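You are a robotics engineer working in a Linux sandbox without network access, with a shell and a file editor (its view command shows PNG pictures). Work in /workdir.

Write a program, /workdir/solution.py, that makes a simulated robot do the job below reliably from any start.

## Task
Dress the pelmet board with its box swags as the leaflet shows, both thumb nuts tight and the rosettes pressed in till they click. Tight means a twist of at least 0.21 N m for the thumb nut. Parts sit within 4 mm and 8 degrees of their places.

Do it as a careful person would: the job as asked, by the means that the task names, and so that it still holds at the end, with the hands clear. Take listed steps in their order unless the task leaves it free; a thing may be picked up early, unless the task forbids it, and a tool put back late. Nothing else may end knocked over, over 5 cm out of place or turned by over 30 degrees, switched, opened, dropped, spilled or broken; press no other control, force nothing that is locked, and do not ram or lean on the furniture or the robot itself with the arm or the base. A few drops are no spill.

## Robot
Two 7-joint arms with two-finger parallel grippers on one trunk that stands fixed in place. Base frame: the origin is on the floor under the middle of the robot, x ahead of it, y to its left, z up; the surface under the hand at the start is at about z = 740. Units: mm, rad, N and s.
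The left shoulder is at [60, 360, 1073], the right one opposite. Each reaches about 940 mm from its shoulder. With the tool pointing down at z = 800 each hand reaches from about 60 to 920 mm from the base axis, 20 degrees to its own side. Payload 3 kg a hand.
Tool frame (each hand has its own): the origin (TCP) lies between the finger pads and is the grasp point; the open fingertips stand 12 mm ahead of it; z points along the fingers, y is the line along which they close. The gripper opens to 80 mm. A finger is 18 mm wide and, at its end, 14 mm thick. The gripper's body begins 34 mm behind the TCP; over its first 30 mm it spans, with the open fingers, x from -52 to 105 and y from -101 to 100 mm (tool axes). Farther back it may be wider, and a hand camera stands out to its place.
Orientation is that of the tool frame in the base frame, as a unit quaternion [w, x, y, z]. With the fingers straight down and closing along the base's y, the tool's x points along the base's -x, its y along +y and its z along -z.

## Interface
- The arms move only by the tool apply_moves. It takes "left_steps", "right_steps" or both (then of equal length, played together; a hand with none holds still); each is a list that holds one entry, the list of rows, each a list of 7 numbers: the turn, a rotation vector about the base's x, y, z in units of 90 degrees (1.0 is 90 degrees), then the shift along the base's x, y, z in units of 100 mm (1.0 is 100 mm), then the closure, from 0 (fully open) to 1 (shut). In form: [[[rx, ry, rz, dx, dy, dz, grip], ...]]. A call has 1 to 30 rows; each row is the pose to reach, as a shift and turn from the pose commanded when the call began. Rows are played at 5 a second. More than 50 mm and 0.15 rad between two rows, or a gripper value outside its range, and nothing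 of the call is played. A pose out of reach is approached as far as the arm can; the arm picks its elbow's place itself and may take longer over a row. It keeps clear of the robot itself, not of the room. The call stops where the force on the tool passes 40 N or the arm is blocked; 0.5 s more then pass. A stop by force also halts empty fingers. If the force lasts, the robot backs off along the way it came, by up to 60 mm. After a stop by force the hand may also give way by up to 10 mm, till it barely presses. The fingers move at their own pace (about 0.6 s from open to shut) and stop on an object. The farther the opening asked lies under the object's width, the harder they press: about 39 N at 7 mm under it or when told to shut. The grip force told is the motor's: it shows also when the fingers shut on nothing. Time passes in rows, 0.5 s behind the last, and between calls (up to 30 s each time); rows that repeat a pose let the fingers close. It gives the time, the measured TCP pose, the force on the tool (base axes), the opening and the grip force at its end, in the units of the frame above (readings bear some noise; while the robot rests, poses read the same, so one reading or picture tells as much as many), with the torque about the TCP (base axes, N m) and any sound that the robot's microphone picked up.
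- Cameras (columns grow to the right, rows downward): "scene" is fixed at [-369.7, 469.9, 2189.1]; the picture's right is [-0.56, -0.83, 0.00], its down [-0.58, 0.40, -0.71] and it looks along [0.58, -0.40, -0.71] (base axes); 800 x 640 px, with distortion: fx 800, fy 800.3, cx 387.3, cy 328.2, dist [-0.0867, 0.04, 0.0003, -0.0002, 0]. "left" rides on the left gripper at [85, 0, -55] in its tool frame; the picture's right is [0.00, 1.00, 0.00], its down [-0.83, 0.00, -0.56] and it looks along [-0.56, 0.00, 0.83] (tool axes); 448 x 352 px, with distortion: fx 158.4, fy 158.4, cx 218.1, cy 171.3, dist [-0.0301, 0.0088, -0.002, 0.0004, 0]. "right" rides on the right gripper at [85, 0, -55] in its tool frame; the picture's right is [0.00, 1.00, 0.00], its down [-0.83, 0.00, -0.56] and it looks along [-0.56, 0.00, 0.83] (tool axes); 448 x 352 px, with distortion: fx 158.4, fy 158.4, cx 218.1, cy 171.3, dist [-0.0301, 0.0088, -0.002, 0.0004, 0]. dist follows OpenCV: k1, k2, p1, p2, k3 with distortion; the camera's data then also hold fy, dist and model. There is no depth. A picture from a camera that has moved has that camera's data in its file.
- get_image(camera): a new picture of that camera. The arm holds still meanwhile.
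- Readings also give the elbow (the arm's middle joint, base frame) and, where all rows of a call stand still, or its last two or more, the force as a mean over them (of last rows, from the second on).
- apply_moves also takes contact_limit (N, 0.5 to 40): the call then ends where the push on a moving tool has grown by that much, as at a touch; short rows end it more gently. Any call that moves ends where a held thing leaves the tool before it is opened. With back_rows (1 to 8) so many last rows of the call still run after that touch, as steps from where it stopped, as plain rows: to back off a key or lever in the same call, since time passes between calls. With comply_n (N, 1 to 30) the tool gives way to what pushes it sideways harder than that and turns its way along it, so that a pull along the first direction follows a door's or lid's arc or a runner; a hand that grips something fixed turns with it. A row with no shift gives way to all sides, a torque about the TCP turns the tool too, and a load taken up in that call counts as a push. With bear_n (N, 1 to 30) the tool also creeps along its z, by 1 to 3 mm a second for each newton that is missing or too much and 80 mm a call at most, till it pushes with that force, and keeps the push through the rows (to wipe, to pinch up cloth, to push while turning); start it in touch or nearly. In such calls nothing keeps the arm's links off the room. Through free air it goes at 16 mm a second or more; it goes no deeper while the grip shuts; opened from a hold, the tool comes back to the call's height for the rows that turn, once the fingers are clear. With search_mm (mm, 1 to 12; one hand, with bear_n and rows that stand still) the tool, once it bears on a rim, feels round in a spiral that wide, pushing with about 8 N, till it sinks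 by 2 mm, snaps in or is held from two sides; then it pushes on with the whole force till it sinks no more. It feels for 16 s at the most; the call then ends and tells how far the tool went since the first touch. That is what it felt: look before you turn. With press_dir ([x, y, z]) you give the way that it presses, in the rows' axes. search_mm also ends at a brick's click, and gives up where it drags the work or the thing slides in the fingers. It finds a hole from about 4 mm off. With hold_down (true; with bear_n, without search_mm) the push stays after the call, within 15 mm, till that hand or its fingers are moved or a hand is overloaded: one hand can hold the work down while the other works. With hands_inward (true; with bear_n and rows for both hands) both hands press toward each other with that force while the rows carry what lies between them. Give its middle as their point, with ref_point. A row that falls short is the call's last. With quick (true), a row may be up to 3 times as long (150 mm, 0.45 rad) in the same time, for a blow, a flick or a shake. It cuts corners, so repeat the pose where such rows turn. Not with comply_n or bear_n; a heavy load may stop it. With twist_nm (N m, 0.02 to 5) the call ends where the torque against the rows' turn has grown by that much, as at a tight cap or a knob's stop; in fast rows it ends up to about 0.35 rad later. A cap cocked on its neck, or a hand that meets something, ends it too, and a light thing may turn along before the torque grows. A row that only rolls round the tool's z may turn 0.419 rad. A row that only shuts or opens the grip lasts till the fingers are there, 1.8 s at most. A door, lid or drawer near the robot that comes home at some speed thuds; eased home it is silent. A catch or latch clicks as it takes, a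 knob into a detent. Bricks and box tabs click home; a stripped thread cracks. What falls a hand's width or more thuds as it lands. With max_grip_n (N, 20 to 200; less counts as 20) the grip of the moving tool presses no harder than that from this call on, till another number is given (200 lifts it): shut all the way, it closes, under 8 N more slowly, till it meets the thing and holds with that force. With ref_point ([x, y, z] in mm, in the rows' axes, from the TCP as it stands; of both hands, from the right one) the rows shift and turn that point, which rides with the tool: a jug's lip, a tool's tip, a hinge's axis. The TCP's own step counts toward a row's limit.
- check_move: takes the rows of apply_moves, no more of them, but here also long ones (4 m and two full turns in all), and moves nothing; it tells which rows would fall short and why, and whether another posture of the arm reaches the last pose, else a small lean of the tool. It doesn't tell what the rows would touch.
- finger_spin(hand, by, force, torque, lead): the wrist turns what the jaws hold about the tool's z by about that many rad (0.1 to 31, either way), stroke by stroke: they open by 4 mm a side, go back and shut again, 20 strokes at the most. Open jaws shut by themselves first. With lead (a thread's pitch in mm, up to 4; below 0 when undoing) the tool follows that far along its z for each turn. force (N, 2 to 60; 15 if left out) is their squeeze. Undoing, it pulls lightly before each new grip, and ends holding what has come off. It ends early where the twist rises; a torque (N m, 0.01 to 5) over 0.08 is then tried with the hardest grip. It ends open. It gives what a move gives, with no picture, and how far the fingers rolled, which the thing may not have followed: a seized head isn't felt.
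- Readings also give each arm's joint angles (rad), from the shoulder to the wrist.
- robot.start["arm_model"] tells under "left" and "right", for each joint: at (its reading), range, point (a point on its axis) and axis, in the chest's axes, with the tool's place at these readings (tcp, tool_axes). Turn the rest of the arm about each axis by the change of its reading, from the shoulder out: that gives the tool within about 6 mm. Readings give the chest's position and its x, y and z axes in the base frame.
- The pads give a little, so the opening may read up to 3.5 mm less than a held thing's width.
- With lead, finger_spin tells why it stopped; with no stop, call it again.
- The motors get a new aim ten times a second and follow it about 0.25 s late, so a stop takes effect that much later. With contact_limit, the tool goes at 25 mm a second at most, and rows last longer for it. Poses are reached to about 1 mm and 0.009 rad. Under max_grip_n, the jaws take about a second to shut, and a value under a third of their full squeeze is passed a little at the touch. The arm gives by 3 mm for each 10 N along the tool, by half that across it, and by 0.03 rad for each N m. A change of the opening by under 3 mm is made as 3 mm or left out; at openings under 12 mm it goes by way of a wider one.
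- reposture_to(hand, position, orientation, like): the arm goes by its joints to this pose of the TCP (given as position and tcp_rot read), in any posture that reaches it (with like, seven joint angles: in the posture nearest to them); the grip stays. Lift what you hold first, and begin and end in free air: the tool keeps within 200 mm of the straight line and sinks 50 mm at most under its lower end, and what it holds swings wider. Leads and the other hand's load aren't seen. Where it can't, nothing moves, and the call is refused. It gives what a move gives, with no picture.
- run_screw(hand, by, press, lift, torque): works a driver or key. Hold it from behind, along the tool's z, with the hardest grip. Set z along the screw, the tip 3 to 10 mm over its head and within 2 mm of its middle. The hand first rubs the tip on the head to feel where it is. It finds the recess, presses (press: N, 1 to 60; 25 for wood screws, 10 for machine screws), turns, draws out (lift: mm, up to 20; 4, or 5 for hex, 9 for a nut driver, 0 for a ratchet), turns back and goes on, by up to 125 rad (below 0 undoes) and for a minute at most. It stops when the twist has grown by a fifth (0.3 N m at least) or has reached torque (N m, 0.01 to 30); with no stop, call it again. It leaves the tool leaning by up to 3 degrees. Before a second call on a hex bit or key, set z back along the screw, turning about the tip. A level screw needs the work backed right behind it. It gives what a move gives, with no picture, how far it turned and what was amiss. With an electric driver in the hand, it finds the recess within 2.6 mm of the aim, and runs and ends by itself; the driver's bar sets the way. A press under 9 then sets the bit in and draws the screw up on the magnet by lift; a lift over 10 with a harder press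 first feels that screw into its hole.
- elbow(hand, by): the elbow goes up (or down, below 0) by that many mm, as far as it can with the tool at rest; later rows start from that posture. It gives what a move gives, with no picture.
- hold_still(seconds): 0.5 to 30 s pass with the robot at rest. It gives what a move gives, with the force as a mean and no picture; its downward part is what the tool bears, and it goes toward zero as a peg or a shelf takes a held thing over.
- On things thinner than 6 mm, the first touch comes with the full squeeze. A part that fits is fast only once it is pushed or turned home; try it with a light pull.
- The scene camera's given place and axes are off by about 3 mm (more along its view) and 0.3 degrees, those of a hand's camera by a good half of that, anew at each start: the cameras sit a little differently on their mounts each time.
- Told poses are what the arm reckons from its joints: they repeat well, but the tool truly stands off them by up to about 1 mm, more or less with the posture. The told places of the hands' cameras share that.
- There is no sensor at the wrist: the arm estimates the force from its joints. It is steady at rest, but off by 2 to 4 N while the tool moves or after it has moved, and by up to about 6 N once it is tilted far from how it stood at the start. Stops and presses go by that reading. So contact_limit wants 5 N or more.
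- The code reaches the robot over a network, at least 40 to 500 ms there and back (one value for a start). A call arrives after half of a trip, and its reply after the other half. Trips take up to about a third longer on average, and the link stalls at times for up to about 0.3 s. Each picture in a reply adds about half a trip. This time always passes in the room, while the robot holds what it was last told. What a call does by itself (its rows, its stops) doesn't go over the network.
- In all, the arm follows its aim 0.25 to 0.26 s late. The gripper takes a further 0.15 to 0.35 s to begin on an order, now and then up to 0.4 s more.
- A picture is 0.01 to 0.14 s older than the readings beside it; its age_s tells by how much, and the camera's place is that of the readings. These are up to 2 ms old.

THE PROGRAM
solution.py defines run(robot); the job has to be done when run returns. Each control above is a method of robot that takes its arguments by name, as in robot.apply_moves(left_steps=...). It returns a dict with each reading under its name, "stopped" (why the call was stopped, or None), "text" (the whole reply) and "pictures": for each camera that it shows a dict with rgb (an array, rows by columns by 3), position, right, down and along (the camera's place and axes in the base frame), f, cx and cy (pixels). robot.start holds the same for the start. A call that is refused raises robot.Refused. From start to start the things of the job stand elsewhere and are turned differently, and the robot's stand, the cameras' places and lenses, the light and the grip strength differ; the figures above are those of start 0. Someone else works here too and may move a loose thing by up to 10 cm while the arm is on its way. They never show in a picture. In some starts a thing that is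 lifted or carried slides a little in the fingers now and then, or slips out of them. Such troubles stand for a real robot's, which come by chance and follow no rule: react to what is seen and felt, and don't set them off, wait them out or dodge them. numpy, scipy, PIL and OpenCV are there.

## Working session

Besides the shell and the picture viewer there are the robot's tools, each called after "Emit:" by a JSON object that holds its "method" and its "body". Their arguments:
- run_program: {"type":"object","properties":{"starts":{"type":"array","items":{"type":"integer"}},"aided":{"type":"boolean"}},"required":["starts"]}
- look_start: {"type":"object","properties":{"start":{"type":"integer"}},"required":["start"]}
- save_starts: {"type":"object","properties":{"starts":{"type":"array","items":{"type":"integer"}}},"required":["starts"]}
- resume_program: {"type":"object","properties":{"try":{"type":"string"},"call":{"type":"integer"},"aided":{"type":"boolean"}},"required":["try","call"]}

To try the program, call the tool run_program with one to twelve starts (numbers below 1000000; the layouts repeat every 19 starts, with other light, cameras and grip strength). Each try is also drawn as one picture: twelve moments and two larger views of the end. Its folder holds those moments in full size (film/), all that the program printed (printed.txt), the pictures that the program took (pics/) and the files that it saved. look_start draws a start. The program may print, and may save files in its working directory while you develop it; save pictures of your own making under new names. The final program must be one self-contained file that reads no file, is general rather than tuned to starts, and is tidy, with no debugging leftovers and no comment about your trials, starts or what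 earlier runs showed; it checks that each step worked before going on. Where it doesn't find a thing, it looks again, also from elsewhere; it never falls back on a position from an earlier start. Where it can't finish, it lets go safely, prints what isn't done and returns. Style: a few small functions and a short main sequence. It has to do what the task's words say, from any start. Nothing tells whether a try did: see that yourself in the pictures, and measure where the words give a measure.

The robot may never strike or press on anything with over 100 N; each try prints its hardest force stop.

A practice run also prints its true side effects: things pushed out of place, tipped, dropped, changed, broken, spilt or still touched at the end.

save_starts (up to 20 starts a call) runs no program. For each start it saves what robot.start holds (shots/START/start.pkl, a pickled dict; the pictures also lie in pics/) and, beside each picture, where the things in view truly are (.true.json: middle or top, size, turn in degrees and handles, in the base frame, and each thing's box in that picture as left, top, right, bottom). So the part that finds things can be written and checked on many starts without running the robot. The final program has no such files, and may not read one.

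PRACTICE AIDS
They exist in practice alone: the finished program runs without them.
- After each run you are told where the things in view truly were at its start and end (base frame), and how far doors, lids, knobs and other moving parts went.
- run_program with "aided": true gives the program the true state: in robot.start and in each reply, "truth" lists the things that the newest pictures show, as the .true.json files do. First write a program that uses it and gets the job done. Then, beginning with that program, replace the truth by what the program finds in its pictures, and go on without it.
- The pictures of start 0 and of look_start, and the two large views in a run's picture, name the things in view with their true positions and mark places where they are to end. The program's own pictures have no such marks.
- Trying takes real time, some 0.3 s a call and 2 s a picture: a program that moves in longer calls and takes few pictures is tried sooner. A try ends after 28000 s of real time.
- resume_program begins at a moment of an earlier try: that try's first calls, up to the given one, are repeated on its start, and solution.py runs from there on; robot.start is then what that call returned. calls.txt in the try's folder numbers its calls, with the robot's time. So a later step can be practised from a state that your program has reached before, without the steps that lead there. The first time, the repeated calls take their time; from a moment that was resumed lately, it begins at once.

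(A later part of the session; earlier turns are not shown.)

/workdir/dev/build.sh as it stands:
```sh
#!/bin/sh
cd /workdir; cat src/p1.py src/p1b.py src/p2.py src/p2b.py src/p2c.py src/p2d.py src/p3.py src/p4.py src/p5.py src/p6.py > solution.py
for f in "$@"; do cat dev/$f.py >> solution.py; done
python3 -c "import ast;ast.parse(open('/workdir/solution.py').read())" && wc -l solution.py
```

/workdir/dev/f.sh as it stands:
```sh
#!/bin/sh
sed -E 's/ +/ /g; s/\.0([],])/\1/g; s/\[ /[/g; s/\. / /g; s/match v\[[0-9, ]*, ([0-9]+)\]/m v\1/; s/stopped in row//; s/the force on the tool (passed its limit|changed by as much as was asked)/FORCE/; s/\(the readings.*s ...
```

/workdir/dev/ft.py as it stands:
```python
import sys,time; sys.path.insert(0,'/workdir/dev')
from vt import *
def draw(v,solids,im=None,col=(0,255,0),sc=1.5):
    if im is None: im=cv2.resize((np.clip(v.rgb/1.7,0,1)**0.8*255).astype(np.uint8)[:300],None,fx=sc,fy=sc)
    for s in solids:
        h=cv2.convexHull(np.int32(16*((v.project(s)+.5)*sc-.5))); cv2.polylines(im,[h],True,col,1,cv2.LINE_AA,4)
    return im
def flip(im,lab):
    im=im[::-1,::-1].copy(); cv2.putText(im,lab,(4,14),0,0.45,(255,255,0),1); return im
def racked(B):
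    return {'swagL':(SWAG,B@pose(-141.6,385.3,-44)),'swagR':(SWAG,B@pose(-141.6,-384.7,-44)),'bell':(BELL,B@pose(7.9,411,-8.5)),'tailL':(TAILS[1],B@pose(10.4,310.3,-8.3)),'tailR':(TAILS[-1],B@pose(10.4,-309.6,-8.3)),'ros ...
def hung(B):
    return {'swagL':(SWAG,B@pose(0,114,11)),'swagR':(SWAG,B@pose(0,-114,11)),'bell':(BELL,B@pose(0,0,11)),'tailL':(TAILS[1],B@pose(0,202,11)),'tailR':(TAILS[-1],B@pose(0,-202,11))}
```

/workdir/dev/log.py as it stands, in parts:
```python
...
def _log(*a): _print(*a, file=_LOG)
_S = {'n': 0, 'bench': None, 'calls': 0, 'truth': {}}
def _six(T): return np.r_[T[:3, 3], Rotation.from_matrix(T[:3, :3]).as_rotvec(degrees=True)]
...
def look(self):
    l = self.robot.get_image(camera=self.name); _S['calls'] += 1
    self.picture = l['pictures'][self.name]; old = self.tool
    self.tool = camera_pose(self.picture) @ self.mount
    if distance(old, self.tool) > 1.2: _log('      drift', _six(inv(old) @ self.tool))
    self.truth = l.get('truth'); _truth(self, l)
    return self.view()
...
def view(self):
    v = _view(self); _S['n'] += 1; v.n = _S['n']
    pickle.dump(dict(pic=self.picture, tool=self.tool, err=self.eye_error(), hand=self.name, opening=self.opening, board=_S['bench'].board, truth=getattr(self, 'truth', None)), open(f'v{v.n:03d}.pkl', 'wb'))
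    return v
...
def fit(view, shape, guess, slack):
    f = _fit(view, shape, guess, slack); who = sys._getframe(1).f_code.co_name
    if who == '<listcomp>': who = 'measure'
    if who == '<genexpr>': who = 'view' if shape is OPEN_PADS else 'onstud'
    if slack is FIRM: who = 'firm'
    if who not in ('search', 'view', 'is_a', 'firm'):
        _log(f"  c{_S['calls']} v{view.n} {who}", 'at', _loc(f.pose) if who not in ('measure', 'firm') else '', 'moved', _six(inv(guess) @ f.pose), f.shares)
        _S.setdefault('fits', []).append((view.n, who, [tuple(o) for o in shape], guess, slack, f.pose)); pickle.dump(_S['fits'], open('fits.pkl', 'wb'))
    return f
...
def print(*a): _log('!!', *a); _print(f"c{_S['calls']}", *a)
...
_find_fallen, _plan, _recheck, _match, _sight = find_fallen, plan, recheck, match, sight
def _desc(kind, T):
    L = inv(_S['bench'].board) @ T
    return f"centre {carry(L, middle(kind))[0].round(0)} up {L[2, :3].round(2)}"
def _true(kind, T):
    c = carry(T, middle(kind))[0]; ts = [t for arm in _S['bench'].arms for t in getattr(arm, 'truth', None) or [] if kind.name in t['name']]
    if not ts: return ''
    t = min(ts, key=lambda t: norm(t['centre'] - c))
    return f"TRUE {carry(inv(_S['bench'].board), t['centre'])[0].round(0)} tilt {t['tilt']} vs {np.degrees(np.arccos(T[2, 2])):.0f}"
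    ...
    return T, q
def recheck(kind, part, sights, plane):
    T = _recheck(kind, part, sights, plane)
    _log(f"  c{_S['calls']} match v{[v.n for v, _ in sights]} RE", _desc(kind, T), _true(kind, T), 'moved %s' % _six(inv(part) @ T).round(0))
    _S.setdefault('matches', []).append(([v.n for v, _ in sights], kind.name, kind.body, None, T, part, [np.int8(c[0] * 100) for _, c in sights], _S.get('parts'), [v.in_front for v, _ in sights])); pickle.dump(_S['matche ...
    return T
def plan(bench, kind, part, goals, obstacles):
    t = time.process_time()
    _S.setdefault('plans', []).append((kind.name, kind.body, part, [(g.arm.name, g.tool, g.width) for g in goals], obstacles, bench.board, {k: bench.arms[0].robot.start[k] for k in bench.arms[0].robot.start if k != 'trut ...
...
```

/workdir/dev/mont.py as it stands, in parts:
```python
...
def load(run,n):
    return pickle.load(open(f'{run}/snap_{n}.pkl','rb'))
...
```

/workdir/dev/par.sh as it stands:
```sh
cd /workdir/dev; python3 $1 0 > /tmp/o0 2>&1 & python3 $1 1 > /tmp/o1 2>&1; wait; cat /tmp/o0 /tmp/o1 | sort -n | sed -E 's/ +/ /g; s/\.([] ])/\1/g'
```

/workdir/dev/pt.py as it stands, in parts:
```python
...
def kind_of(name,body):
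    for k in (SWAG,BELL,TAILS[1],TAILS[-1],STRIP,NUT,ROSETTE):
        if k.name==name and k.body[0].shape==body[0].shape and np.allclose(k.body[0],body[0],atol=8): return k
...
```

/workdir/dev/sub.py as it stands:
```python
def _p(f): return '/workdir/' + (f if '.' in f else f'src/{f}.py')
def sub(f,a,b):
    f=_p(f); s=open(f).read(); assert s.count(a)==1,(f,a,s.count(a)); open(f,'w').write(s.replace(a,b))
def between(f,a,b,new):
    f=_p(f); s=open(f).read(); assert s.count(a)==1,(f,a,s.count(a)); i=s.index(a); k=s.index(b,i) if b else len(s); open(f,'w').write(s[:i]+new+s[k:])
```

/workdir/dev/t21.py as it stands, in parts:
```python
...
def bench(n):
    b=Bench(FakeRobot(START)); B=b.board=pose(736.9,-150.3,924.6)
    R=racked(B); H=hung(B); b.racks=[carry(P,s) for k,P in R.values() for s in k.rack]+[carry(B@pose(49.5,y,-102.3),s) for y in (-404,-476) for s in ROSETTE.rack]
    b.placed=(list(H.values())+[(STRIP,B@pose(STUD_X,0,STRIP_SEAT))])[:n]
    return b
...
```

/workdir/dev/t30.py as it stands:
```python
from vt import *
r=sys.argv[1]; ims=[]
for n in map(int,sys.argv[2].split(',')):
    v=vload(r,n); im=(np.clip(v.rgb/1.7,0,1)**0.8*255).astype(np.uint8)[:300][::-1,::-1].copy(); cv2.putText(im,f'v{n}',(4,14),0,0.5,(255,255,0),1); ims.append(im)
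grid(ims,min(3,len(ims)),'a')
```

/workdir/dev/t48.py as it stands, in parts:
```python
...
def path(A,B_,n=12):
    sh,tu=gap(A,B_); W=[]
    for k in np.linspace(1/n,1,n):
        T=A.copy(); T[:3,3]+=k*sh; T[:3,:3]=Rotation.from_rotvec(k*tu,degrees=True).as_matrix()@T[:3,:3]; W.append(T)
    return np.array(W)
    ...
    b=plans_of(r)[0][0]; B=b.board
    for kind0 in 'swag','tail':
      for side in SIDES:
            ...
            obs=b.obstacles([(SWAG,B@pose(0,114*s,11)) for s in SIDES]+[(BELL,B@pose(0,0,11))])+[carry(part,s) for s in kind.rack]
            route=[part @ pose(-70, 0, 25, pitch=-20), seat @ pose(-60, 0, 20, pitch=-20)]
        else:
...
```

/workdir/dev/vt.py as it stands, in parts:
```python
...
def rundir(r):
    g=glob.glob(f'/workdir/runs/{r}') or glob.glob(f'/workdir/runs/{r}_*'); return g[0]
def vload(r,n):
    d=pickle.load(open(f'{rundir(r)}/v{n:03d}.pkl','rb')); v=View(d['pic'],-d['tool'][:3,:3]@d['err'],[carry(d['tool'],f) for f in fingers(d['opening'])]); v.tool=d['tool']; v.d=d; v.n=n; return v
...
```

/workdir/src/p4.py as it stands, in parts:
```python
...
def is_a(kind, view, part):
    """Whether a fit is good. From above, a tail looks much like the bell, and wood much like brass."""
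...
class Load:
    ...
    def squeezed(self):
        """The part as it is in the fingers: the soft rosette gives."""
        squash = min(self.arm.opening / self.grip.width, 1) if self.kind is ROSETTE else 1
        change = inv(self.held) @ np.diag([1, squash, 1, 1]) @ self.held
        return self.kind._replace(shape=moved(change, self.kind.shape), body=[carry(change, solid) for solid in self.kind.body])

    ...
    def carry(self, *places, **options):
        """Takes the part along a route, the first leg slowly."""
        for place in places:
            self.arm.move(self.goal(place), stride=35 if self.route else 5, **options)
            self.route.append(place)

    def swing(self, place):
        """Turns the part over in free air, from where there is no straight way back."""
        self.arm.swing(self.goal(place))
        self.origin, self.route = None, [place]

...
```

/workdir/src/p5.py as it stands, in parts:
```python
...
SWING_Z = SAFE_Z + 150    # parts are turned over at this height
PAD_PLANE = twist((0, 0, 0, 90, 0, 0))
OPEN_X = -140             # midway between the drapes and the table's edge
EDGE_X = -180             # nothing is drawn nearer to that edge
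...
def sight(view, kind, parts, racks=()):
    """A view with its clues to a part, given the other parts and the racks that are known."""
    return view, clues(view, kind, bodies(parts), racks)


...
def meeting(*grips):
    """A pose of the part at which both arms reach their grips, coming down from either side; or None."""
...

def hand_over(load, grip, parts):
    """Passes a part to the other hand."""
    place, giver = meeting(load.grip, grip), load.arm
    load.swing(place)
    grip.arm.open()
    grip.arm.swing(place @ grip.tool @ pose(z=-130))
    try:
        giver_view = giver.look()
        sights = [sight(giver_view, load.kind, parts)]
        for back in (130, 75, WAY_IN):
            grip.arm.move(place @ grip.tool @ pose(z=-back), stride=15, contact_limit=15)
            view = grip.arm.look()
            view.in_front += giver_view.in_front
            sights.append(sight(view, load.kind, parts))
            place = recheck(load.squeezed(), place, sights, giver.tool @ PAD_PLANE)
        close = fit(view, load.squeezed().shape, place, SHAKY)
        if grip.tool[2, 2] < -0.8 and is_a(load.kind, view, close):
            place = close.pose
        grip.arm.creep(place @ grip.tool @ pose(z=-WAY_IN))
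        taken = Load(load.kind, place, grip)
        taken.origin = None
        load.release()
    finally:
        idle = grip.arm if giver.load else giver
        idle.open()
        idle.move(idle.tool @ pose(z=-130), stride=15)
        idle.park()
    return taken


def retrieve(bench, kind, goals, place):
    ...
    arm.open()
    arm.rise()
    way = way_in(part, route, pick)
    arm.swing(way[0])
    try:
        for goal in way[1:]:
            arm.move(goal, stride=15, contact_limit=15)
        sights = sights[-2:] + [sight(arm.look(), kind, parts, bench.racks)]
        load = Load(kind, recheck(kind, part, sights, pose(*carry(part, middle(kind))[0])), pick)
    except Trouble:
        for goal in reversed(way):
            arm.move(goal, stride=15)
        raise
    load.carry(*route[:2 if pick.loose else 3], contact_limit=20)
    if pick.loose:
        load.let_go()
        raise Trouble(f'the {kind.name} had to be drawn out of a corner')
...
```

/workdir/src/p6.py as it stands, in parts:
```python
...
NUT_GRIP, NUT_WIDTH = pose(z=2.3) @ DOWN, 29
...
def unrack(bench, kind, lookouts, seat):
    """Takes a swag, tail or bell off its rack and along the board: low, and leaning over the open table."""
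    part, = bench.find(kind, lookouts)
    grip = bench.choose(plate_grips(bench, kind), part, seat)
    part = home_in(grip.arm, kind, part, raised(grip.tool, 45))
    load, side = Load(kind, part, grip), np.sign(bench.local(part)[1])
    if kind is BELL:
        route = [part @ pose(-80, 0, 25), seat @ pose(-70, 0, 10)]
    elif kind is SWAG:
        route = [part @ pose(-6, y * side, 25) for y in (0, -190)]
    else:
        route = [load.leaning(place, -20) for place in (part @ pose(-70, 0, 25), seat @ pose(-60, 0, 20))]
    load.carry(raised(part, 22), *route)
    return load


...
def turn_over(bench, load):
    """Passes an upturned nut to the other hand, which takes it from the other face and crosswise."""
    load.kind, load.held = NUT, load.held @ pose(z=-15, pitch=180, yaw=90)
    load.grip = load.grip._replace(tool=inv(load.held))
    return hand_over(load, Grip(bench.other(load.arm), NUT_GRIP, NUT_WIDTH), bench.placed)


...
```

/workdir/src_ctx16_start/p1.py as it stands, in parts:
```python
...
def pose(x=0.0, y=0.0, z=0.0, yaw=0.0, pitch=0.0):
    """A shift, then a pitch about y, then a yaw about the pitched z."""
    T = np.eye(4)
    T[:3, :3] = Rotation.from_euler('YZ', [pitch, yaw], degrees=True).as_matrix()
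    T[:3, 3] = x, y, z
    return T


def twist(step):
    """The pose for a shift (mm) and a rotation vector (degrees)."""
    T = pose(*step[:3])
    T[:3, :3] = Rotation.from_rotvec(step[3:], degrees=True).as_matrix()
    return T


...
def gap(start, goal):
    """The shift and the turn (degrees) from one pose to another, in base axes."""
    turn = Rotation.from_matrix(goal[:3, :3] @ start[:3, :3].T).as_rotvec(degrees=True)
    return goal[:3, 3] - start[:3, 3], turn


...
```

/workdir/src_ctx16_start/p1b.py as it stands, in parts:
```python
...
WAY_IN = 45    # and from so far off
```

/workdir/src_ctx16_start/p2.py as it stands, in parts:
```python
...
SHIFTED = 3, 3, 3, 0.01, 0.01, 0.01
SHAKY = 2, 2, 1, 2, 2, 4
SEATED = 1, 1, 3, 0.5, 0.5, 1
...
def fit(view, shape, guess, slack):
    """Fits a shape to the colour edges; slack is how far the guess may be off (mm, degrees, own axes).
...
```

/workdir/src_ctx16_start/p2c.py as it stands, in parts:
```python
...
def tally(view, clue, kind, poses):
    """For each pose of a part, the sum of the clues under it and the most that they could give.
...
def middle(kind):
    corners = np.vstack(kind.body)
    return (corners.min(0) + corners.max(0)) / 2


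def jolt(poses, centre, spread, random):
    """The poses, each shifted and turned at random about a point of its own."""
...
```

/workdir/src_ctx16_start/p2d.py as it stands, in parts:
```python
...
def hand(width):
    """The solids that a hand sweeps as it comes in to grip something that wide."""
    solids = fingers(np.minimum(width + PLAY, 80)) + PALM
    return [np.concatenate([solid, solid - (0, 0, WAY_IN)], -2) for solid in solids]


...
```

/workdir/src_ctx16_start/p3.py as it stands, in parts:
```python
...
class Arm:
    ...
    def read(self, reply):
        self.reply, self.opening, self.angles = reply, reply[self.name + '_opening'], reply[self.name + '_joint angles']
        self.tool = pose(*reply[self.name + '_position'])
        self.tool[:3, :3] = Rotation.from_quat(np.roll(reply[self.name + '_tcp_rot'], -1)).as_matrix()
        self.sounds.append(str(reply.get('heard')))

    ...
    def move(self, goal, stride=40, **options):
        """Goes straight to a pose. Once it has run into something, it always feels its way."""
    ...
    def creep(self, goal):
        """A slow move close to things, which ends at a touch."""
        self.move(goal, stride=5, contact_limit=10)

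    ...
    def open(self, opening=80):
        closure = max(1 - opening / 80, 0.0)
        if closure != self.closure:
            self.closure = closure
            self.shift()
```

```bash
cd /workdir/dev && cat > t50.py <<'E'
from pt import *
import glob
def cases():
    out=[]
    for d in sorted(glob.glob('/workdir/runs/0[67][0-9]_*/matches.pkl')):
        r=d.split('/')[3]
        if r<'062': continue
        G={}
        for m in pickle.load(open(d,'rb')):
            if len(m[0]) in (2,3,4):
                hands=[pickle.load(open(f'{rundir(r)}/v{n:03d}.pkl','rb'))['hand'] for n in m[0][:2]]
                if hands[0]!=hands[1] and m[0][1]==m[0][0]+1 and pickle.load(open(f'{rundir(r)}/v{m[0][0]:03d}.pkl','rb'))['opening']<79: G.setdefault(m[0][0],[]).append(m)
        for ms in G.values():
            m=ms[-1]; d=[pickle.load(open(f'{rundir(r)}/v{n:03d}.pkl','rb')) for n in m[0]]
            c=carry(m[4],np.vstack(m[2]).mean(0)[None])[0]
            ts=[t for x in d for t in x['truth'] or [] if m[1] in t['name'] and norm(t['centre']-c)<90]
            if ts: out.append((r,m[0],m[1],m[2],ms[0][5],m[7],ts[-1]))
    return out
if __name__=='__main__':
    C=cases(); pickle.dump(C,open('hand.pkl','wb'))
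    import collections; print(len(C),collections.Counter(c[2] for c in C))
E
python3 t50.py && cat > t51.py <<'E'
from pt import *
C=pickle.load(open('hand.pkl','rb')); half=int(sys.argv[1])
def err(kind,T,t): return norm(carry(T,middle(kind))[0]-t['centre']), np.degrees(np.arccos(T[2,2]))-t['tilt']
def setup(c):
    r,ns,name,body,place,parts,t=c
    kind=kind_of(name,body); kind=kind._replace(body=body) if name=='rosette' else kind
    V=[vload(r,n) for n in ns]
    for v in V[1:]: v.in_front+=V[0].in_front
    return kind,V,place,t
exec(open('t51v.py').read())
for i,c in list(enumerate(C))[half::2]:
    kind,V,place,t=setup(c)
    g=inv(place)@V[0].tool; k=inv(place)@V[-1].tool
    print(i,c[0][1:3]+':'+c[0][9:],c[1][0],c[2][:4],'g%.0f'%V[0].d['opening'],'top' if k[2,2]<-0.8 else '-','|'.join('%.0f/%.0f'%err(kind,T,t) for T in [place]+variants(kind,V,place)),flush=True)
E
cat > t51v.py <<'E'
def variants(kind,V,place):
    out=[]; plane=V[0].tool@PAD_PLANE
    S=[sight(v,kind,[]) for v in V]
    out.append(recheck(kind,place,S,plane))
    N=[(v,np.array([c[0],-c[0].clip(0)])) for v,c in S]
    out.append(recheck(kind,place,N,plane))
    return out
_r=recheck
def recheck(kind,place,*a):
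    try: return _r(kind,place,*a)
    except Trouble: return pose(99)@place
E
time ./par.sh t51.py > /tmp/r1; cat > t51s.py <<'E'
import sys,collections,numpy as np
D=collections.defaultdict(list)
for l in open(sys.argv[1]):
    p=l.split()
    if len(p)!=7: print(l[:150].rstrip()); continue
    D[p[3],round(int(p[4][1:])/10),p[5]].append([[float(x) for x in e.split('/')] for e in p[6].split('|')])
for k,v in sorted(D.items()):
    v=abs(np.array(v)); print(k,len(v),' | '.join('%.0f %.0f t%.0f %.0f'%(np.median(v[:,j,0]),v[:,j,0].max(),np.median(v[:,j,1]),v[:,j,1].max()) for j in range(v.shape[1])))
E
python3 t51s.py /tmp/r1
```

```text
142 Counter({'tail': 83, 'swag': 34, 'bell': 17, 'rosette': 7, 'thumb nut': 1})bash: ./par.sh: Permission denied

real	0m0.001s
user	0m0.001s
sys	0m0.000s
```

```bash
cd /workdir/dev && chmod +x par.sh && time ./par.sh t51.py > /tmp/r1; python3 t51s.py /tmp/r1
```

```text
('bell', 1, 'top') 4 3 4 t0 1 | 3 3 t0 2 | 3 3 t0 1
('bell', 5, '-') 2 4 4 t4 7 | 6 7 t3 3 | 6 7 t4 4
('bell', 5, 'top') 1 2 2 t1 1 | 1 1 t4 4 | 1 1 t4 4
('bell', 6, '-') 4 2 3 t1 2 | 6 8 t1 1 | 5 8 t1 2
('bell', 6, 'top') 6 5 12 t1 6 | 4 4 t1 3 | 2 4 t1 2
('rose', 1, 'top') 3 4 7 t5 5 | 5 5 t3 3 | 5 7 t3 4
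('rose', 3, '-') 4 2 3 t4 11 | 3 4 t4 11 | 2 5 t4 10
('swag', 1, '-') 5 4 6 t1 1 | 4 9 t1 2 | 3 8 t1 3
('swag', 1, 'top') 3 6 9 t0 1 | 8 14 t1 6 | 9 21 t3 6
('swag', 2, 'top') 5 3 18 t1 1 | 10 15 t3 5 | 8 11 t3 5
('swag', 4, 'top') 1 14 14 t8 8 | 10 10 t10 10 | 5 5 t6 6
('swag', 5, 'top') 1 3 3 t1 1 | 4 4 t1 1 | 6 6 t3 3
('swag', 6, '-') 2 6 10 t2 4 | 6 8 t2 2 | 7 8 t2 2
('swag', 6, 'top') 12 4 14 t1 5 | 5 8 t2 4 | 5 7 t1 4
('swag', 7, '-') 3 3 3 t1 1 | 12 14 t0 3 | 3 4 t1 2
('swag', 7, 'top') 2 2 4 t2 2 | 4 4 t0 0 | 4 5 t2 3
('tail', 1, '-') 27 3 13 t0 1 | 2 11 t0 3 | 3 6 t1 2
('tail', 1, 'top') 7 3 4 t0 1 | 5 7 t2 5 | 4 8 t2 2
('tail', 2, '-') 2 12 12 t6 6 | 7 10 t4 4 | 7 9 t4 4
('tail', 3, 'top') 2 5 9 t2 4 | 8 9 t2 2 | 7 8 t2 2
('tail', 4, 'top') 1 16 16 t2 2 | 8 8 t5 5 | 8 8 t5 5
('tail', 5, '-') 1 5 5 t8 8 | 10 10 t2 2 | 10 10 t2 2
('tail', 5, 'top') 1 16 16 t2 2 | 21 21 t5 5 | 28 28 t13 13
('tail', 6, '-') 9 1 7 t1 3 | 11 21 t2 12 | 10 30 t2 7
('tail', 6, 'top') 32 4 16 t1 6 | 5 15 t2 10 | 5 21 t2 12
('tail', 7, 'top') 1 6 6 t7 7 | 2 2 t0 0 | 2 2 t0 0
('thum', 3, 'top') 1 2 2 t0 0 | 1 1 t0 0 | 1 1 t3 3
real	0m40.450s
user	1m18.637s
sys	0m0.390s
```

```bash
cd /workdir/dev && cat > t51v.py <<'E'
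def rc(kind, part, sights, plane, scale, pri=0.008):
    def posed(steps):
        return plane @ np.array([twist(step * scale) for step in steps]) @ inv(plane) @ part
    random, step = np.random.default_rng(), np.zeros(6)
    weights = [1 / (tally(view, clue, kind, part[None])[0, 1] + 100) / len(sights) for view, clue in sights]
    for size in np.geomspace(1.5, 0.1, 10):
        steps = np.r_[[step], step + size * random.normal(size=(80, 6))]
        fits = sum(weight * tally(view, clue, kind, posed(steps))[:, 0] for weight, (view, clue) in zip(weights, sights))
        step = steps[(fits - pri * np.square(steps).sum(1)).argmax()]
    return posed([step])[0]
def multi(view,kind,part,slack,n=24,spread=9):
    random=np.random.default_rng(); centre=kind.shape[0].points.mean(0)
    seeds=np.r_[[part],jolt(np.tile(part,(n,1,1)),centre,spread,random)]
    best=max((fit(view,kind.shape,s,slack) for s in seeds),key=lambda f:f.shares.sum())
    best=fit(view,kind.shape,best.pose,slack)
    return best.pose if is_a(kind,view,best) else part
def variants(kind,V,place):
    out=[]; plane=V[0].tool@PAD_PLANE
    S=[sight(v,kind,[]) for v in V]
    N=[(v,np.array([c[0],-c[0].clip(0)])) for v,c in S]
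    out.append(rc(kind,place,N,plane,(1.5,1.5,.5,.5,.5,6)))
    out.append(rc(kind,place,N[1:],plane,(1.5,1.5,.5,.5,.5,6)))
    out.append(rc(kind,place,N[1:],plane,(3,3,1,1,1,6)))
    top=(inv(place)@V[-1].tool)[2,2]<-0.8
    out.append(multi(V[-1],kind,place,(4,4,4,5,5,5)) if top else place)
    return out
E
time ./par.sh t51.py > /tmp/r2; python3 t51s.py /tmp/r2
```

```text
('bell', 1, 'top') 4 3 4 t0 1 | 4 4 t0 1 | 3 4 t0 1 | 3 3 t1 1 | 3 4 t0 1
('bell', 5, '-') 2 4 4 t4 7 | 3 3 t4 4 | 4 5 t4 5 | 8 8 t5 5 | 4 4 t4 7
('bell', 5, 'top') 1 2 2 t1 1 | 1 1 t3 3 | 1 1 t4 4 | 5 5 t5 5 | 1 1 t2 2
('bell', 6, '-') 4 2 3 t1 2 | 4 6 t2 2 | 4 7 t2 2 | 4 10 t2 3 | 2 3 t1 2
('bell', 6, 'top') 6 5 12 t1 6 | 3 4 t0 1 | 2 3 t0 3 | 2 3 t1 2 | 3 12 t0 6
('rose', 1, 'top') 3 4 7 t5 5 | 4 7 t3 4 | 5 7 t3 4 | 5 6 t2 4 | 4 7 t5 5
('rose', 3, '-') 4 2 3 t4 11 | 2 3 t4 11 | 2 2 t4 11 | 2 2 t4 11 | 2 3 t4 11
('swag', 1, '-') 5 4 6 t1 1 | 4 9 t1 3 | 5 20 t2 11 | 3 23 t1 12 | 4 6 t1 1
('swag', 1, 'top') 3 6 9 t0 1 | 9 15 t2 7 | 10 19 t2 9 | 10 20 t2 9 | 2 2 t0 0
('swag', 2, 'top') 5 3 18 t1 1 | 3 12 t2 7 | 3 11 t2 7 | 6 9 t2 6 | 2 18 t1 1
('swag', 4, 'top') 1 14 14 t8 8 | 13 13 t11 11 | 15 15 t11 11 | 16 16 t11 11 | 14 14 t8 8
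('swag', 5, 'top') 1 3 3 t1 1 | 4 4 t1 1 | 3 3 t0 0 | 4 4 t1 1 | 2 2 t0 0
('swag', 6, '-') 2 6 10 t2 4 | 2 2 t2 3 | 2 3 t2 3 | 3 4 t2 3 | 6 10 t2 4
('swag', 6, 'top') 12 4 14 t1 5 | 3 5 t1 5 | 3 6 t1 4 | 4 5 t1 3 | 2 14 t0 3
('swag', 7, '-') 3 3 3 t1 1 | 2 3 t1 2 | 3 3 t1 2 | 3 4 t0 3 | 3 3 t1 1
('swag', 7, 'top') 2 2 4 t2 2 | 2 2 t1 1 | 1 1 t0 1 | 2 2 t0 0 | 3 4 t2 3
('tail', 1, '-') 27 3 13 t0 1 | 2 11 t0 1 | 2 11 t0 1 | 3 6 t0 2 | 3 13 t0 1
('tail', 1, 'top') 7 3 4 t0 1 | 2 8 t1 8 | 2 3 t1 2 | 4 5 t1 3 | 1 2 t0 1
('tail', 2, '-') 2 12 12 t6 6 | 11 11 t6 6 | 11 11 t6 7 | 9 10 t6 6 | 12 12 t6 6
('tail', 3, 'top') 2 5 9 t2 4 | 3 4 t1 1 | 2 4 t1 1 | 4 4 t0 1 | 5 9 t2 4
('tail', 4, 'top') 1 16 16 t2 2 | 14 14 t8 8 | 15 15 t8 8 | 14 14 t8 8 | 1 1 t0 0
('tail', 5, '-') 1 5 5 t8 8 | 4 4 t7 7 | 5 5 t8 8 | 4 4 t6 6 | 5 5 t8 8
('tail', 5, 'top') 1 16 16 t2 2 | 16 16 t2 2 | 18 18 t7 7 | 17 17 t5 5 | 19 19 t4 4
('tail', 6, '-') 9 1 7 t1 3 | 4 26 t2 7 | 4 32 t1 9 | 10 32 t1 12 | 1 7 t1 3
('tail', 6, 'top') 32 4 16 t1 6 | 4 13 t1 8 | 4 15 t1 11 | 4 14 t1 10 | 1 3 t0 1
('tail', 7, 'top') 1 6 6 t7 7 | 2 2 t1 1 | 4 4 t3 3 | 6 6 t4 4 | 1 1 t1 1
('thum', 3, 'top') 1 2 2 t0 0 | 1 1 t2 2 | 1 1 t3 3 | 1 1 t2 2 | 1 1 t1 1
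real	1m9.002s
user	2m9.923s
sys	0m0.401s
```

```bash
cd /workdir/dev && cat > t51v.py <<'E'
ST={}
def multi(view,kind,part,pivot,slack,n=48,spread=9,sw=15):
    random=np.random.default_rng(); centre=kind.shape[0].points.mean(0)
    swung=np.array([pivot@pose(pitch=a)@inv(pivot)@part for a in random.normal(0,sw,n)*(np.arange(n)%2)])
    seeds=np.r_[[part],jolt(swung,centre,spread,random)]
    best=max((fit(view,kind.shape,s,slack) for s in seeds),key=lambda f:f.shares.sum())
    best=fit(view,kind.shape,best.pose,slack)
    return best.pose if is_a(kind,view,best) else part
def variants(kind,V,place):
    S=(4,4,4,5,5,5); t=time.process_time()
    a=multi(V[1],kind,place,V[0].tool,S)
    b=multi(V[-1],kind,a,V[0].tool,S)
    return [a,b]
E
time ./par.sh t51.py > /tmp/r2; python3 t51s.py /tmp/r2; awk '{n=split($7,e,"|"); split(e[n],x,"/"); if (x[1]>7) print}' /tmp/r2 | tr '\n' ';'
```

```text
('bell', 1, 'top') 4 3 4 t0 1 | 8 13 t1 13 | 8 13 t1 13
('bell', 5, '-') 2 4 4 t4 7 | 4 4 t4 7 | 4 4 t2 5
('bell', 5, 'top') 1 2 2 t1 1 | 9 9 t4 4 | 4 4 t1 1
('bell', 6, '-') 4 2 3 t1 2 | 3 7 t2 2 | 5 29 t4 28
('bell', 6, 'top') 6 5 12 t1 6 | 4 8 t1 2 | 3 6 t0 2
('rose', 1, 'top') 3 4 7 t5 5 | 4 7 t5 5 | 4 7 t5 5
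('rose', 3, '-') 4 2 3 t4 11 | 2 3 t4 11 | 2 3 t4 11
('swag', 1, '-') 5 4 6 t1 1 | 6 11 t1 10 | 6 18 t1 14
('swag', 1, 'top') 3 6 9 t0 1 | 2 11 t0 2 | 2 2 t0 0
('swag', 2, 'top') 5 3 18 t1 1 | 3 12 t2 4 | 2 3 t1 1
('swag', 4, 'top') 1 14 14 t8 8 | 6 6 t4 4 | 2 2 t0 0
('swag', 5, 'top') 1 3 3 t1 1 | 4 4 t2 2 | 3 3 t1 1
('swag', 6, '-') 2 6 10 t2 4 | 10 10 t4 4 | 10 10 t4 4
('swag', 6, 'top') 12 4 14 t1 5 | 5 9 t2 6 | 2 4 t0 1
('swag', 7, '-') 3 3 3 t1 1 | 3 3 t1 1 | 3 3 t1 1
('swag', 7, 'top') 2 2 4 t2 2 | 7 11 t4 8 | 4 5 t2 4
('tail', 1, '-') 27 3 13 t0 1 | 3 19 t0 5 | 3 30 t0 5
('tail', 1, 'top') 7 3 4 t0 1 | 4 7 t1 2 | 1 2 t0 1
('tail', 2, '-') 2 12 12 t6 6 | 12 12 t6 6 | 12 12 t6 6
('tail', 3, 'top') 2 5 9 t2 4 | 3 4 t2 2 | 0 1 t0 0
('tail', 4, 'top') 1 16 16 t2 2 | 2 2 t1 1 | 0 0 t0 0
('tail', 5, '-') 1 5 5 t8 8 | 5 5 t8 8 | 5 5 t8 8
('tail', 5, 'top') 1 16 16 t2 2 | 16 16 t2 2 | 16 16 t2 2
('tail', 6, '-') 9 1 7 t1 3 | 3 49 t2 27 | 6 49 t3 27
('tail', 6, 'top') 32 4 16 t1 6 | 5 17 t3 12 | 1 3 t0 1
('tail', 7, 'top') 1 6 6 t7 7 | 8 8 t5 5 | 1 1 t1 1
('thum', 3, 'top') 1 2 2 t0 0 | 3 3 t15 15 | 1 1 t0 0
37 66:6 42 tail g12 - 9/-0|9/-0|9/-0;40 66:6 93 tail g20 - 12/-6|12/-6|12/-6;57 72:6 120 tail g64 - 1/-2|1/-2|11/5;60 74:0 40 bell g12 top 4/0|10/1|10/1;61 74:0 58 bell g58 - 1/1|7/-2|29/-28;68 74:2 110 bell g12 top 3/-0|13/-13|13/-13;77 74:5 183 swag g12 - 2/-1|11/-2|11/-2;92 75:6 107 swag g12 - 5/-1|11/-10|18/-14;95 75:6 139 swag g58 - 1/1|9/3|9/3;97 75:6 190 swag g59 - 10/4|10/4|10/4;106 76:15 47 tail g11 - 13/0|13/0|13/0;111 76:15 128 tail g19 - 12/6|12/6|12/6;113 76:2 47 tail g12 - 2/1|19/-5|25/-5;132 76:3 185 tail g50 top 16/2|16/2|16/2;134 76:3 216 tail g12 - 2/-0|14/-1|30/-1;140 76:6 76 tail g64 - 2/-2|49/27|49/27;
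real	2m39.132s
user	5m7.393s
sys	0m0.399s
```

```bash
cd /workdir/dev && cat > t51v.py <<'E'
def multi(view,kind,part,pivot,slack,pen,n=60,spread=9,sw=15):
    random=np.random.default_rng(); centre=kind.shape[0].points.mean(0)
    swung=np.array([pivot@pose(pitch=a)@inv(pivot)@part for a in random.normal(0,sw,n)*(np.arange(n)%2)])
    seeds=np.r_[[part],jolt(swung,centre,spread,random)]
    F=[fit(view,kind.shape,s,slack) for s in seeds]; out=[]
    for p in pen:
        best=max(F,key=lambda f:f.shares.sum()-p*norm(gap(part,f.pose)[1]))
        best=fit(view,kind.shape,best.pose,slack)
        out.append(best.pose if is_a(kind,view,best) else part)
    return out
def variants(kind,V,place):
    if (inv(place)@V[-1].tool)[2,2]>-0.8: return [place]*4
    return multi(V[-1],kind,place,V[0].tool,(4,4,4,5,5,5),(0,0.02))+multi(V[-1],kind,place,V[0].tool,(4,4,4,3,3,5),(0.01,0.04))
E
time ./par.sh t51.py > /tmp/r2; python3 t51s.py /tmp/r2 | grep top; awk '{n=split($7,e,"|"); split(e[3],x,"/"); if (x[1]>4 && $6=="top") print}' /tmp/r2 | tr '\n' ';'
```

```text
('bell', 1, 'top') 4 3 4 t0 1 | 3 4 t0 1 | 3 4 t0 4 | 3 4 t0 4 | 3 4 t0 1
('bell', 5, 'top') 1 2 2 t1 1 | 4 4 t1 1 | 4 4 t1 1 | 3 3 t1 1 | 2 2 t1 1
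('bell', 6, 'top') 6 5 12 t1 6 | 3 5 t0 2 | 3 5 t0 2 | 3 5 t0 1 | 3 5 t0 1
('rose', 1, 'top') 3 4 7 t5 5 | 4 7 t5 5 | 4 7 t5 5 | 4 7 t5 5 | 4 7 t5 5
('swag', 1, 'top') 3 6 9 t0 1 | 2 2 t0 0 | 2 2 t0 0 | 2 2 t0 0 | 2 2 t0 0
('swag', 2, 'top') 5 3 18 t1 1 | 2 5 t1 2 | 2 4 t1 1 | 2 4 t1 1 | 2 3 t1 1
('swag', 4, 'top') 1 14 14 t8 8 | 2 2 t0 0 | 2 2 t0 0 | 14 14 t8 8 | 14 14 t8 8
('swag', 5, 'top') 1 3 3 t1 1 | 2 2 t0 0 | 2 2 t0 0 | 2 2 t0 0 | 2 2 t0 0
('swag', 6, 'top') 12 4 14 t1 5 | 2 4 t0 2 | 2 4 t0 2 | 2 4 t0 2 | 2 4 t0 2
('swag', 7, 'top') 2 2 4 t2 2 | 4 5 t2 3 | 4 5 t2 3 | 3 3 t2 2 | 3 3 t2 2
('tail', 1, 'top') 7 3 4 t0 1 | 1 2 t0 1 | 1 2 t0 1 | 1 2 t0 1 | 1 2 t0 1
('tail', 3, 'top') 2 5 9 t2 4 | 0 1 t0 0 | 0 1 t0 0 | 0 1 t0 0 | 0 1 t0 0
('tail', 4, 'top') 1 16 16 t2 2 | 0 0 t0 0 | 1 1 t0 0 | 1 1 t1 1 | 1 1 t1 1
('tail', 5, 'top') 1 16 16 t2 2 | 1 1 t1 1 | 1 1 t1 1 | 16 16 t2 2 | 16 16 t2 2
('tail', 6, 'top') 32 4 16 t1 6 | 1 3 t0 1 | 1 3 t0 1 | 1 3 t0 1 | 1 4 t0 3
('tail', 7, 'top') 1 6 6 t7 7 | 1 1 t1 1 | 1 1 t1 1 | 1 1 t1 1 | 1 1 t1 1
('thum', 3, 'top') 1 2 2 t0 0 | 1 1 t1 1 | 1 1 t1 1 | 1 1 t0 0 | 1 1 t0 0
4 62:213 63 rose g8 top 7/2|7/2|7/2|7/2|7/2;8 63:1 40 swag g71 top 4/2|5/3|5/3|3/2|3/2;82 74:8 79 bell g58 top 12/6|5/-2|5/-2|5/-1|5/-1;
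real	2m11.442s
user	3m54.348s
sys	0m0.320s
```

```bash
cd /workdir/dev && cat > t51v.py <<'E'
def variants(kind,V,place):
    if (inv(place)@V[-1].tool)[2,2]<-0.8: return [place]*4
    S=[sight(v,kind,[]) for v in V]; plane=V[0].tool@PAD_PLANE
    return [recheck(kind,place,s,plane) for s in (S[-1:],[S[1],S[-1]],[S[0],S[-1]],S[:1])]
_r=recheck
def recheck(kind,place,*a):
    try: return _r(kind,place,*a)
    except Trouble: return pose(99)@place
E
time ./par.sh t51.py > /tmp/r2; python3 t51s.py /tmp/r2 | grep -v top
```

```text
('bell', 5, '-') 2 4 4 t4 7 | 12 13 t9 11 | 14 15 t6 6 | 3 3 t4 5 | 10 11 t4 7
('bell', 6, '-') 4 2 3 t1 2 | 18 21 t4 5 | 10 24 t2 5 | 5 7 t1 2 | 2 4 t5 6
('rose', 3, '-') 4 2 3 t4 11 | 4 18 t5 11 | 4 10 t3 11 | 4 6 t3 11 | 14 14 t4 11
('swag', 1, '-') 5 4 6 t1 1 | 2 54 t0 20 | 4 51 t2 20 | 4 9 t1 3 | 15 18 t2 4
('swag', 6, '-') 2 6 10 t2 4 | 8 11 t2 3 | 8 9 t2 2 | 6 8 t2 2 | 54 72 t3 5
('swag', 7, '-') 3 3 3 t1 1 | 18 21 t1 4 | 23 23 t2 3 | 12 12 t2 3 | 21 22 t0 1
('tail', 1, '-') 27 3 13 t0 1 | 5 17 t2 4 | 4 13 t1 4 | 2 13 t0 2 | 7 18 t1 3
('tail', 2, '-') 2 12 12 t6 6 | 12 12 t4 5 | 8 9 t4 6 | 8 12 t3 4 | 18 19 t2 2
('tail', 5, '-') 1 5 5 t8 8 | 15 15 t2 2 | 14 14 t2 2 | 10 10 t2 2 | 13 13 t4 4
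('tail', 6, '-') 9 1 7 t1 3 | 21 30 t5 12 | 19 44 t3 22 | 10 45 t4 32 | 13 67 t1 39
real	0m18.827s
user	0m32.570s
sys	0m0.252s
```

```bash
cd /workdir && cat > /tmp/e.py <<'E'
import sys; sys.path.insert(0,'/workdir/dev')
from sub import *
sub('p6',"(part @ pose(-70, 0, 25), seat @ pose(-60, 0, 20))","(part @ pose(-70, 0, 10), seat @ pose(-62, 0, -10))")
between('p5',"def hand_over(","        grip.arm.creep(place @ grip.tool",'''def refit(view, kind, part, pivot):
    """The pose of a part that may have swung in the fingers, or the given one if the view does not show that."""
    random = np.random.default_rng()
    swung = np.array([pivot @ pose(pitch=angle) @ inv(pivot) @ part for angle in random.normal(0, (0, 15) * 30)])
    fits = [fit(view, kind.shape, seed, SHAKY) for seed in [part, *jolt(swung, kind.shape[0].points.mean(0), 9, random)]]
    best = max(fits, key=lambda found: found.shares.sum() - norm(gap(part, found.pose)[1]) / 50)
    best = fit(view, kind.shape, best.pose, SHAKY)
    return best.pose if is_a(kind, view, best) else part


def hand_over(load, grip):
    """Passes a part to the other hand."""
    place, giver = meeting(load.grip, grip), load.arm
    load.swing(place)
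    grip.arm.open()
    grip.arm.swing(place @ grip.tool @ pose(z=-130))
    try:
        grip.arm.move(place @ grip.tool @ pose(z=-WAY_IN), stride=15, contact_limit=15)
        if grip.tool[2, 2] < -0.8:
            place = refit(grip.arm.look(), load.squeezed(), place, giver.tool)
''')
sub('p5',"hand_over(load, grip, parts)","hand_over(load, grip)")
sub('p5',"PAD_PLANE = twist((0, 0, 0, 90, 0, 0))\n","")
sub('p5',"recheck(kind, part, sights, pose(*carry(part, middle(kind))[0]))","recheck(kind, part, sights)")
sub('p6',"NUT_GRIP, NUT_WIDTH), bench.placed)","NUT_GRIP, NUT_WIDTH))")
sub('p2',"SHAKY = 2, 2, 1, 2, 2, 4","SHAKY = 4, 4, 4, 5, 5, 5")
sub('p2c','''def recheck(kind, part, sights, plane):
    """The pose of a part that may have slid a little in the xy plane of a frame; the last sight is from close by."""
    def posed(steps):
        return plane @ np.array([twist(step * (6, 6, 1, 2, 2, 6)) for step in steps]) @ inv(plane) @ part

    random, step = np.random.default_rng(), np.zeros(6)
''','''def recheck(kind, part, sights):
    """The pose of a part that may have slid a little on the table; the last sight is from close by."""
    def posed(steps):
        return centre @ np.array([twist(step * (6, 6, 1, 2, 2, 6)) for step in steps]) @ inv(centre) @ part

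    random, step, centre = np.random.default_rng(), np.zeros(6), pose(*carry(part, middle(kind))[0])
''')
sub('dev/log.py',"""def recheck(kind, part, sights, plane):
    T = _recheck(kind, part, sights, plane)""","""_refit = refit
def refit(view, kind, part, pivot):
    T = _refit(view, kind, part, pivot)
    _log(f"  c{_S['calls']} v{view.n} REFIT", _desc(kind, T), _true(kind, T), 'moved %s' % _six(inv(part) @ T).round(0)); return T
def recheck(kind, part, sights):
    T = _recheck(kind, part, sights)""")
sub('dev/log.py',"    if who == '<listcomp>': who = 'measure'\n","    if who == 'refit': return f\n")
sub('dev/t48.py',"route=[part @ pose(-70, 0, 25, pitch=-20), seat @ pose(-60, 0, 20, pitch=-20)]","route=[part @ pose(-70, 0, 10, pitch=-20), seat @ pose(-62, 0, -10, pitch=-20)]")
sub('dev/t48.py',"'swag','tail':","['tail']:")
E
python3 /tmp/e.py; grep -n "SHAKY" src/*.py | cut -c1-80; cd dev; python3 t48.py; grep -A3 -B3 "c271 " ../runs/076_start4/log.txt | ./f.sh 200; python3 t30.py 076_start4 53,54,55
```

```text
src/p2.py:15:SHAKY = 4, 4, 4, 5, 5, 5
src/p5.py:118:    fits = [fit(view, kind.shape, seed, SHAKY) for seed in [part, 
src/p5.py:120:    best = fit(view, kind.shape, best.pose, SHAKY)
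231 tail 1 left [(1, 11), (11, 5), (11, 6)] stretch [621, 487, 530, 615] margin [1.12, 0.92, 1.06, 1.18]
231 tail -1 right [(1, 11), (11, 5), (11, 6)] stretch [597, 458, 447, 542] margin [1.2, 0.8, 0.76, 1.13]
15 tail 1 right [(1, 11), (11, 5), (11, 6)] stretch [492, 390, 310, 391] margin [0.93, 0.61, 0.32, 0.57]
15 tail -1 right [(1, 11), (11, 5), (11, 6)] stretch [421, 301, 241, 336] margin [0.67, 0.31, 0.11, 0.38]
 c264 m v54 q 0.72 centre [-56 -541 -177.] up [-0.98 -0 0.2 ] TRUE [-57 -541 -176.] tilt 77 vs 78 12s
 PLAN [('r', [-38, -0, -25], [1, 0, 0.3], 62), ('l', [-14, 0, 5], [0, 0, -1], 50)] down [0.03 -0.45 -0.89] out [-1 9 21.] 1s
 c270 m v55 RE centre [-56 -544 -177.] up [-0.98 0 0.21] TRUE [-57 -541 -176.] tilt 77 vs 78 moved [0 0 3 -0 -0 0.]
 c271 t604 r move/apply_ [-52.16 -594.34 -135.46 -20.21 -21.62 -84.16] F [0.9, 0.7, -0.1] o 79.6 row 11 (right hand): the arm was blocked 
!!  11 (right hand): the arm was blocked
 c277 v56 search [-117.9 249.8 -0.5] [0.3 0.3 0 ] | [-138.9 297.2 -0.2] [0.3 0.2 0 ] | [-138.8 275.6 0.5] [0.5 0 0 ]
 c279 v57 search [-170.2 267.4 -0.1] [0.3 0.2 0 ] | [-145.4 247.2 0.3] [0.4 0 0 ] | [-170.2 247.2 -0.2] [0.4 0 0 ]
```

View /workdir/view/a.png

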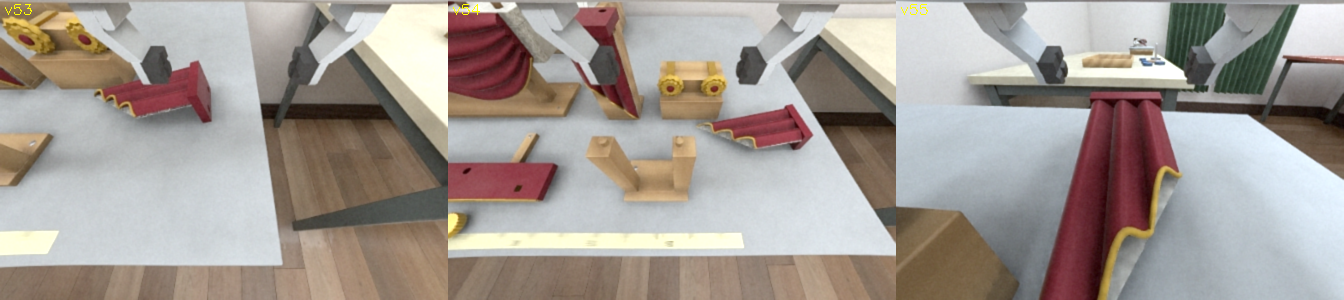

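```bash
cd /workdir && sed -i 's/seat @ pose(-62, 0, -10/seat @ pose(-66, 0, -6/' src/p6.py dev/t48.py && (cd dev; python3 t48.py | head -2) && dev/build.sh log drop x29 x31 x32
```

```text
231 tail 1 left [(1, 11), (12, 9), (11, 10)] stretch [621, 487, 526, 615] margin [1.12, 0.92, 1.06, 1.18]
231 tail -1 right [(1, 11), (12, 9), (11, 10)] stretch [597, 458, 443, 542] margin [1.2, 0.8, 0.74, 1.13]
1744 solution.py
```

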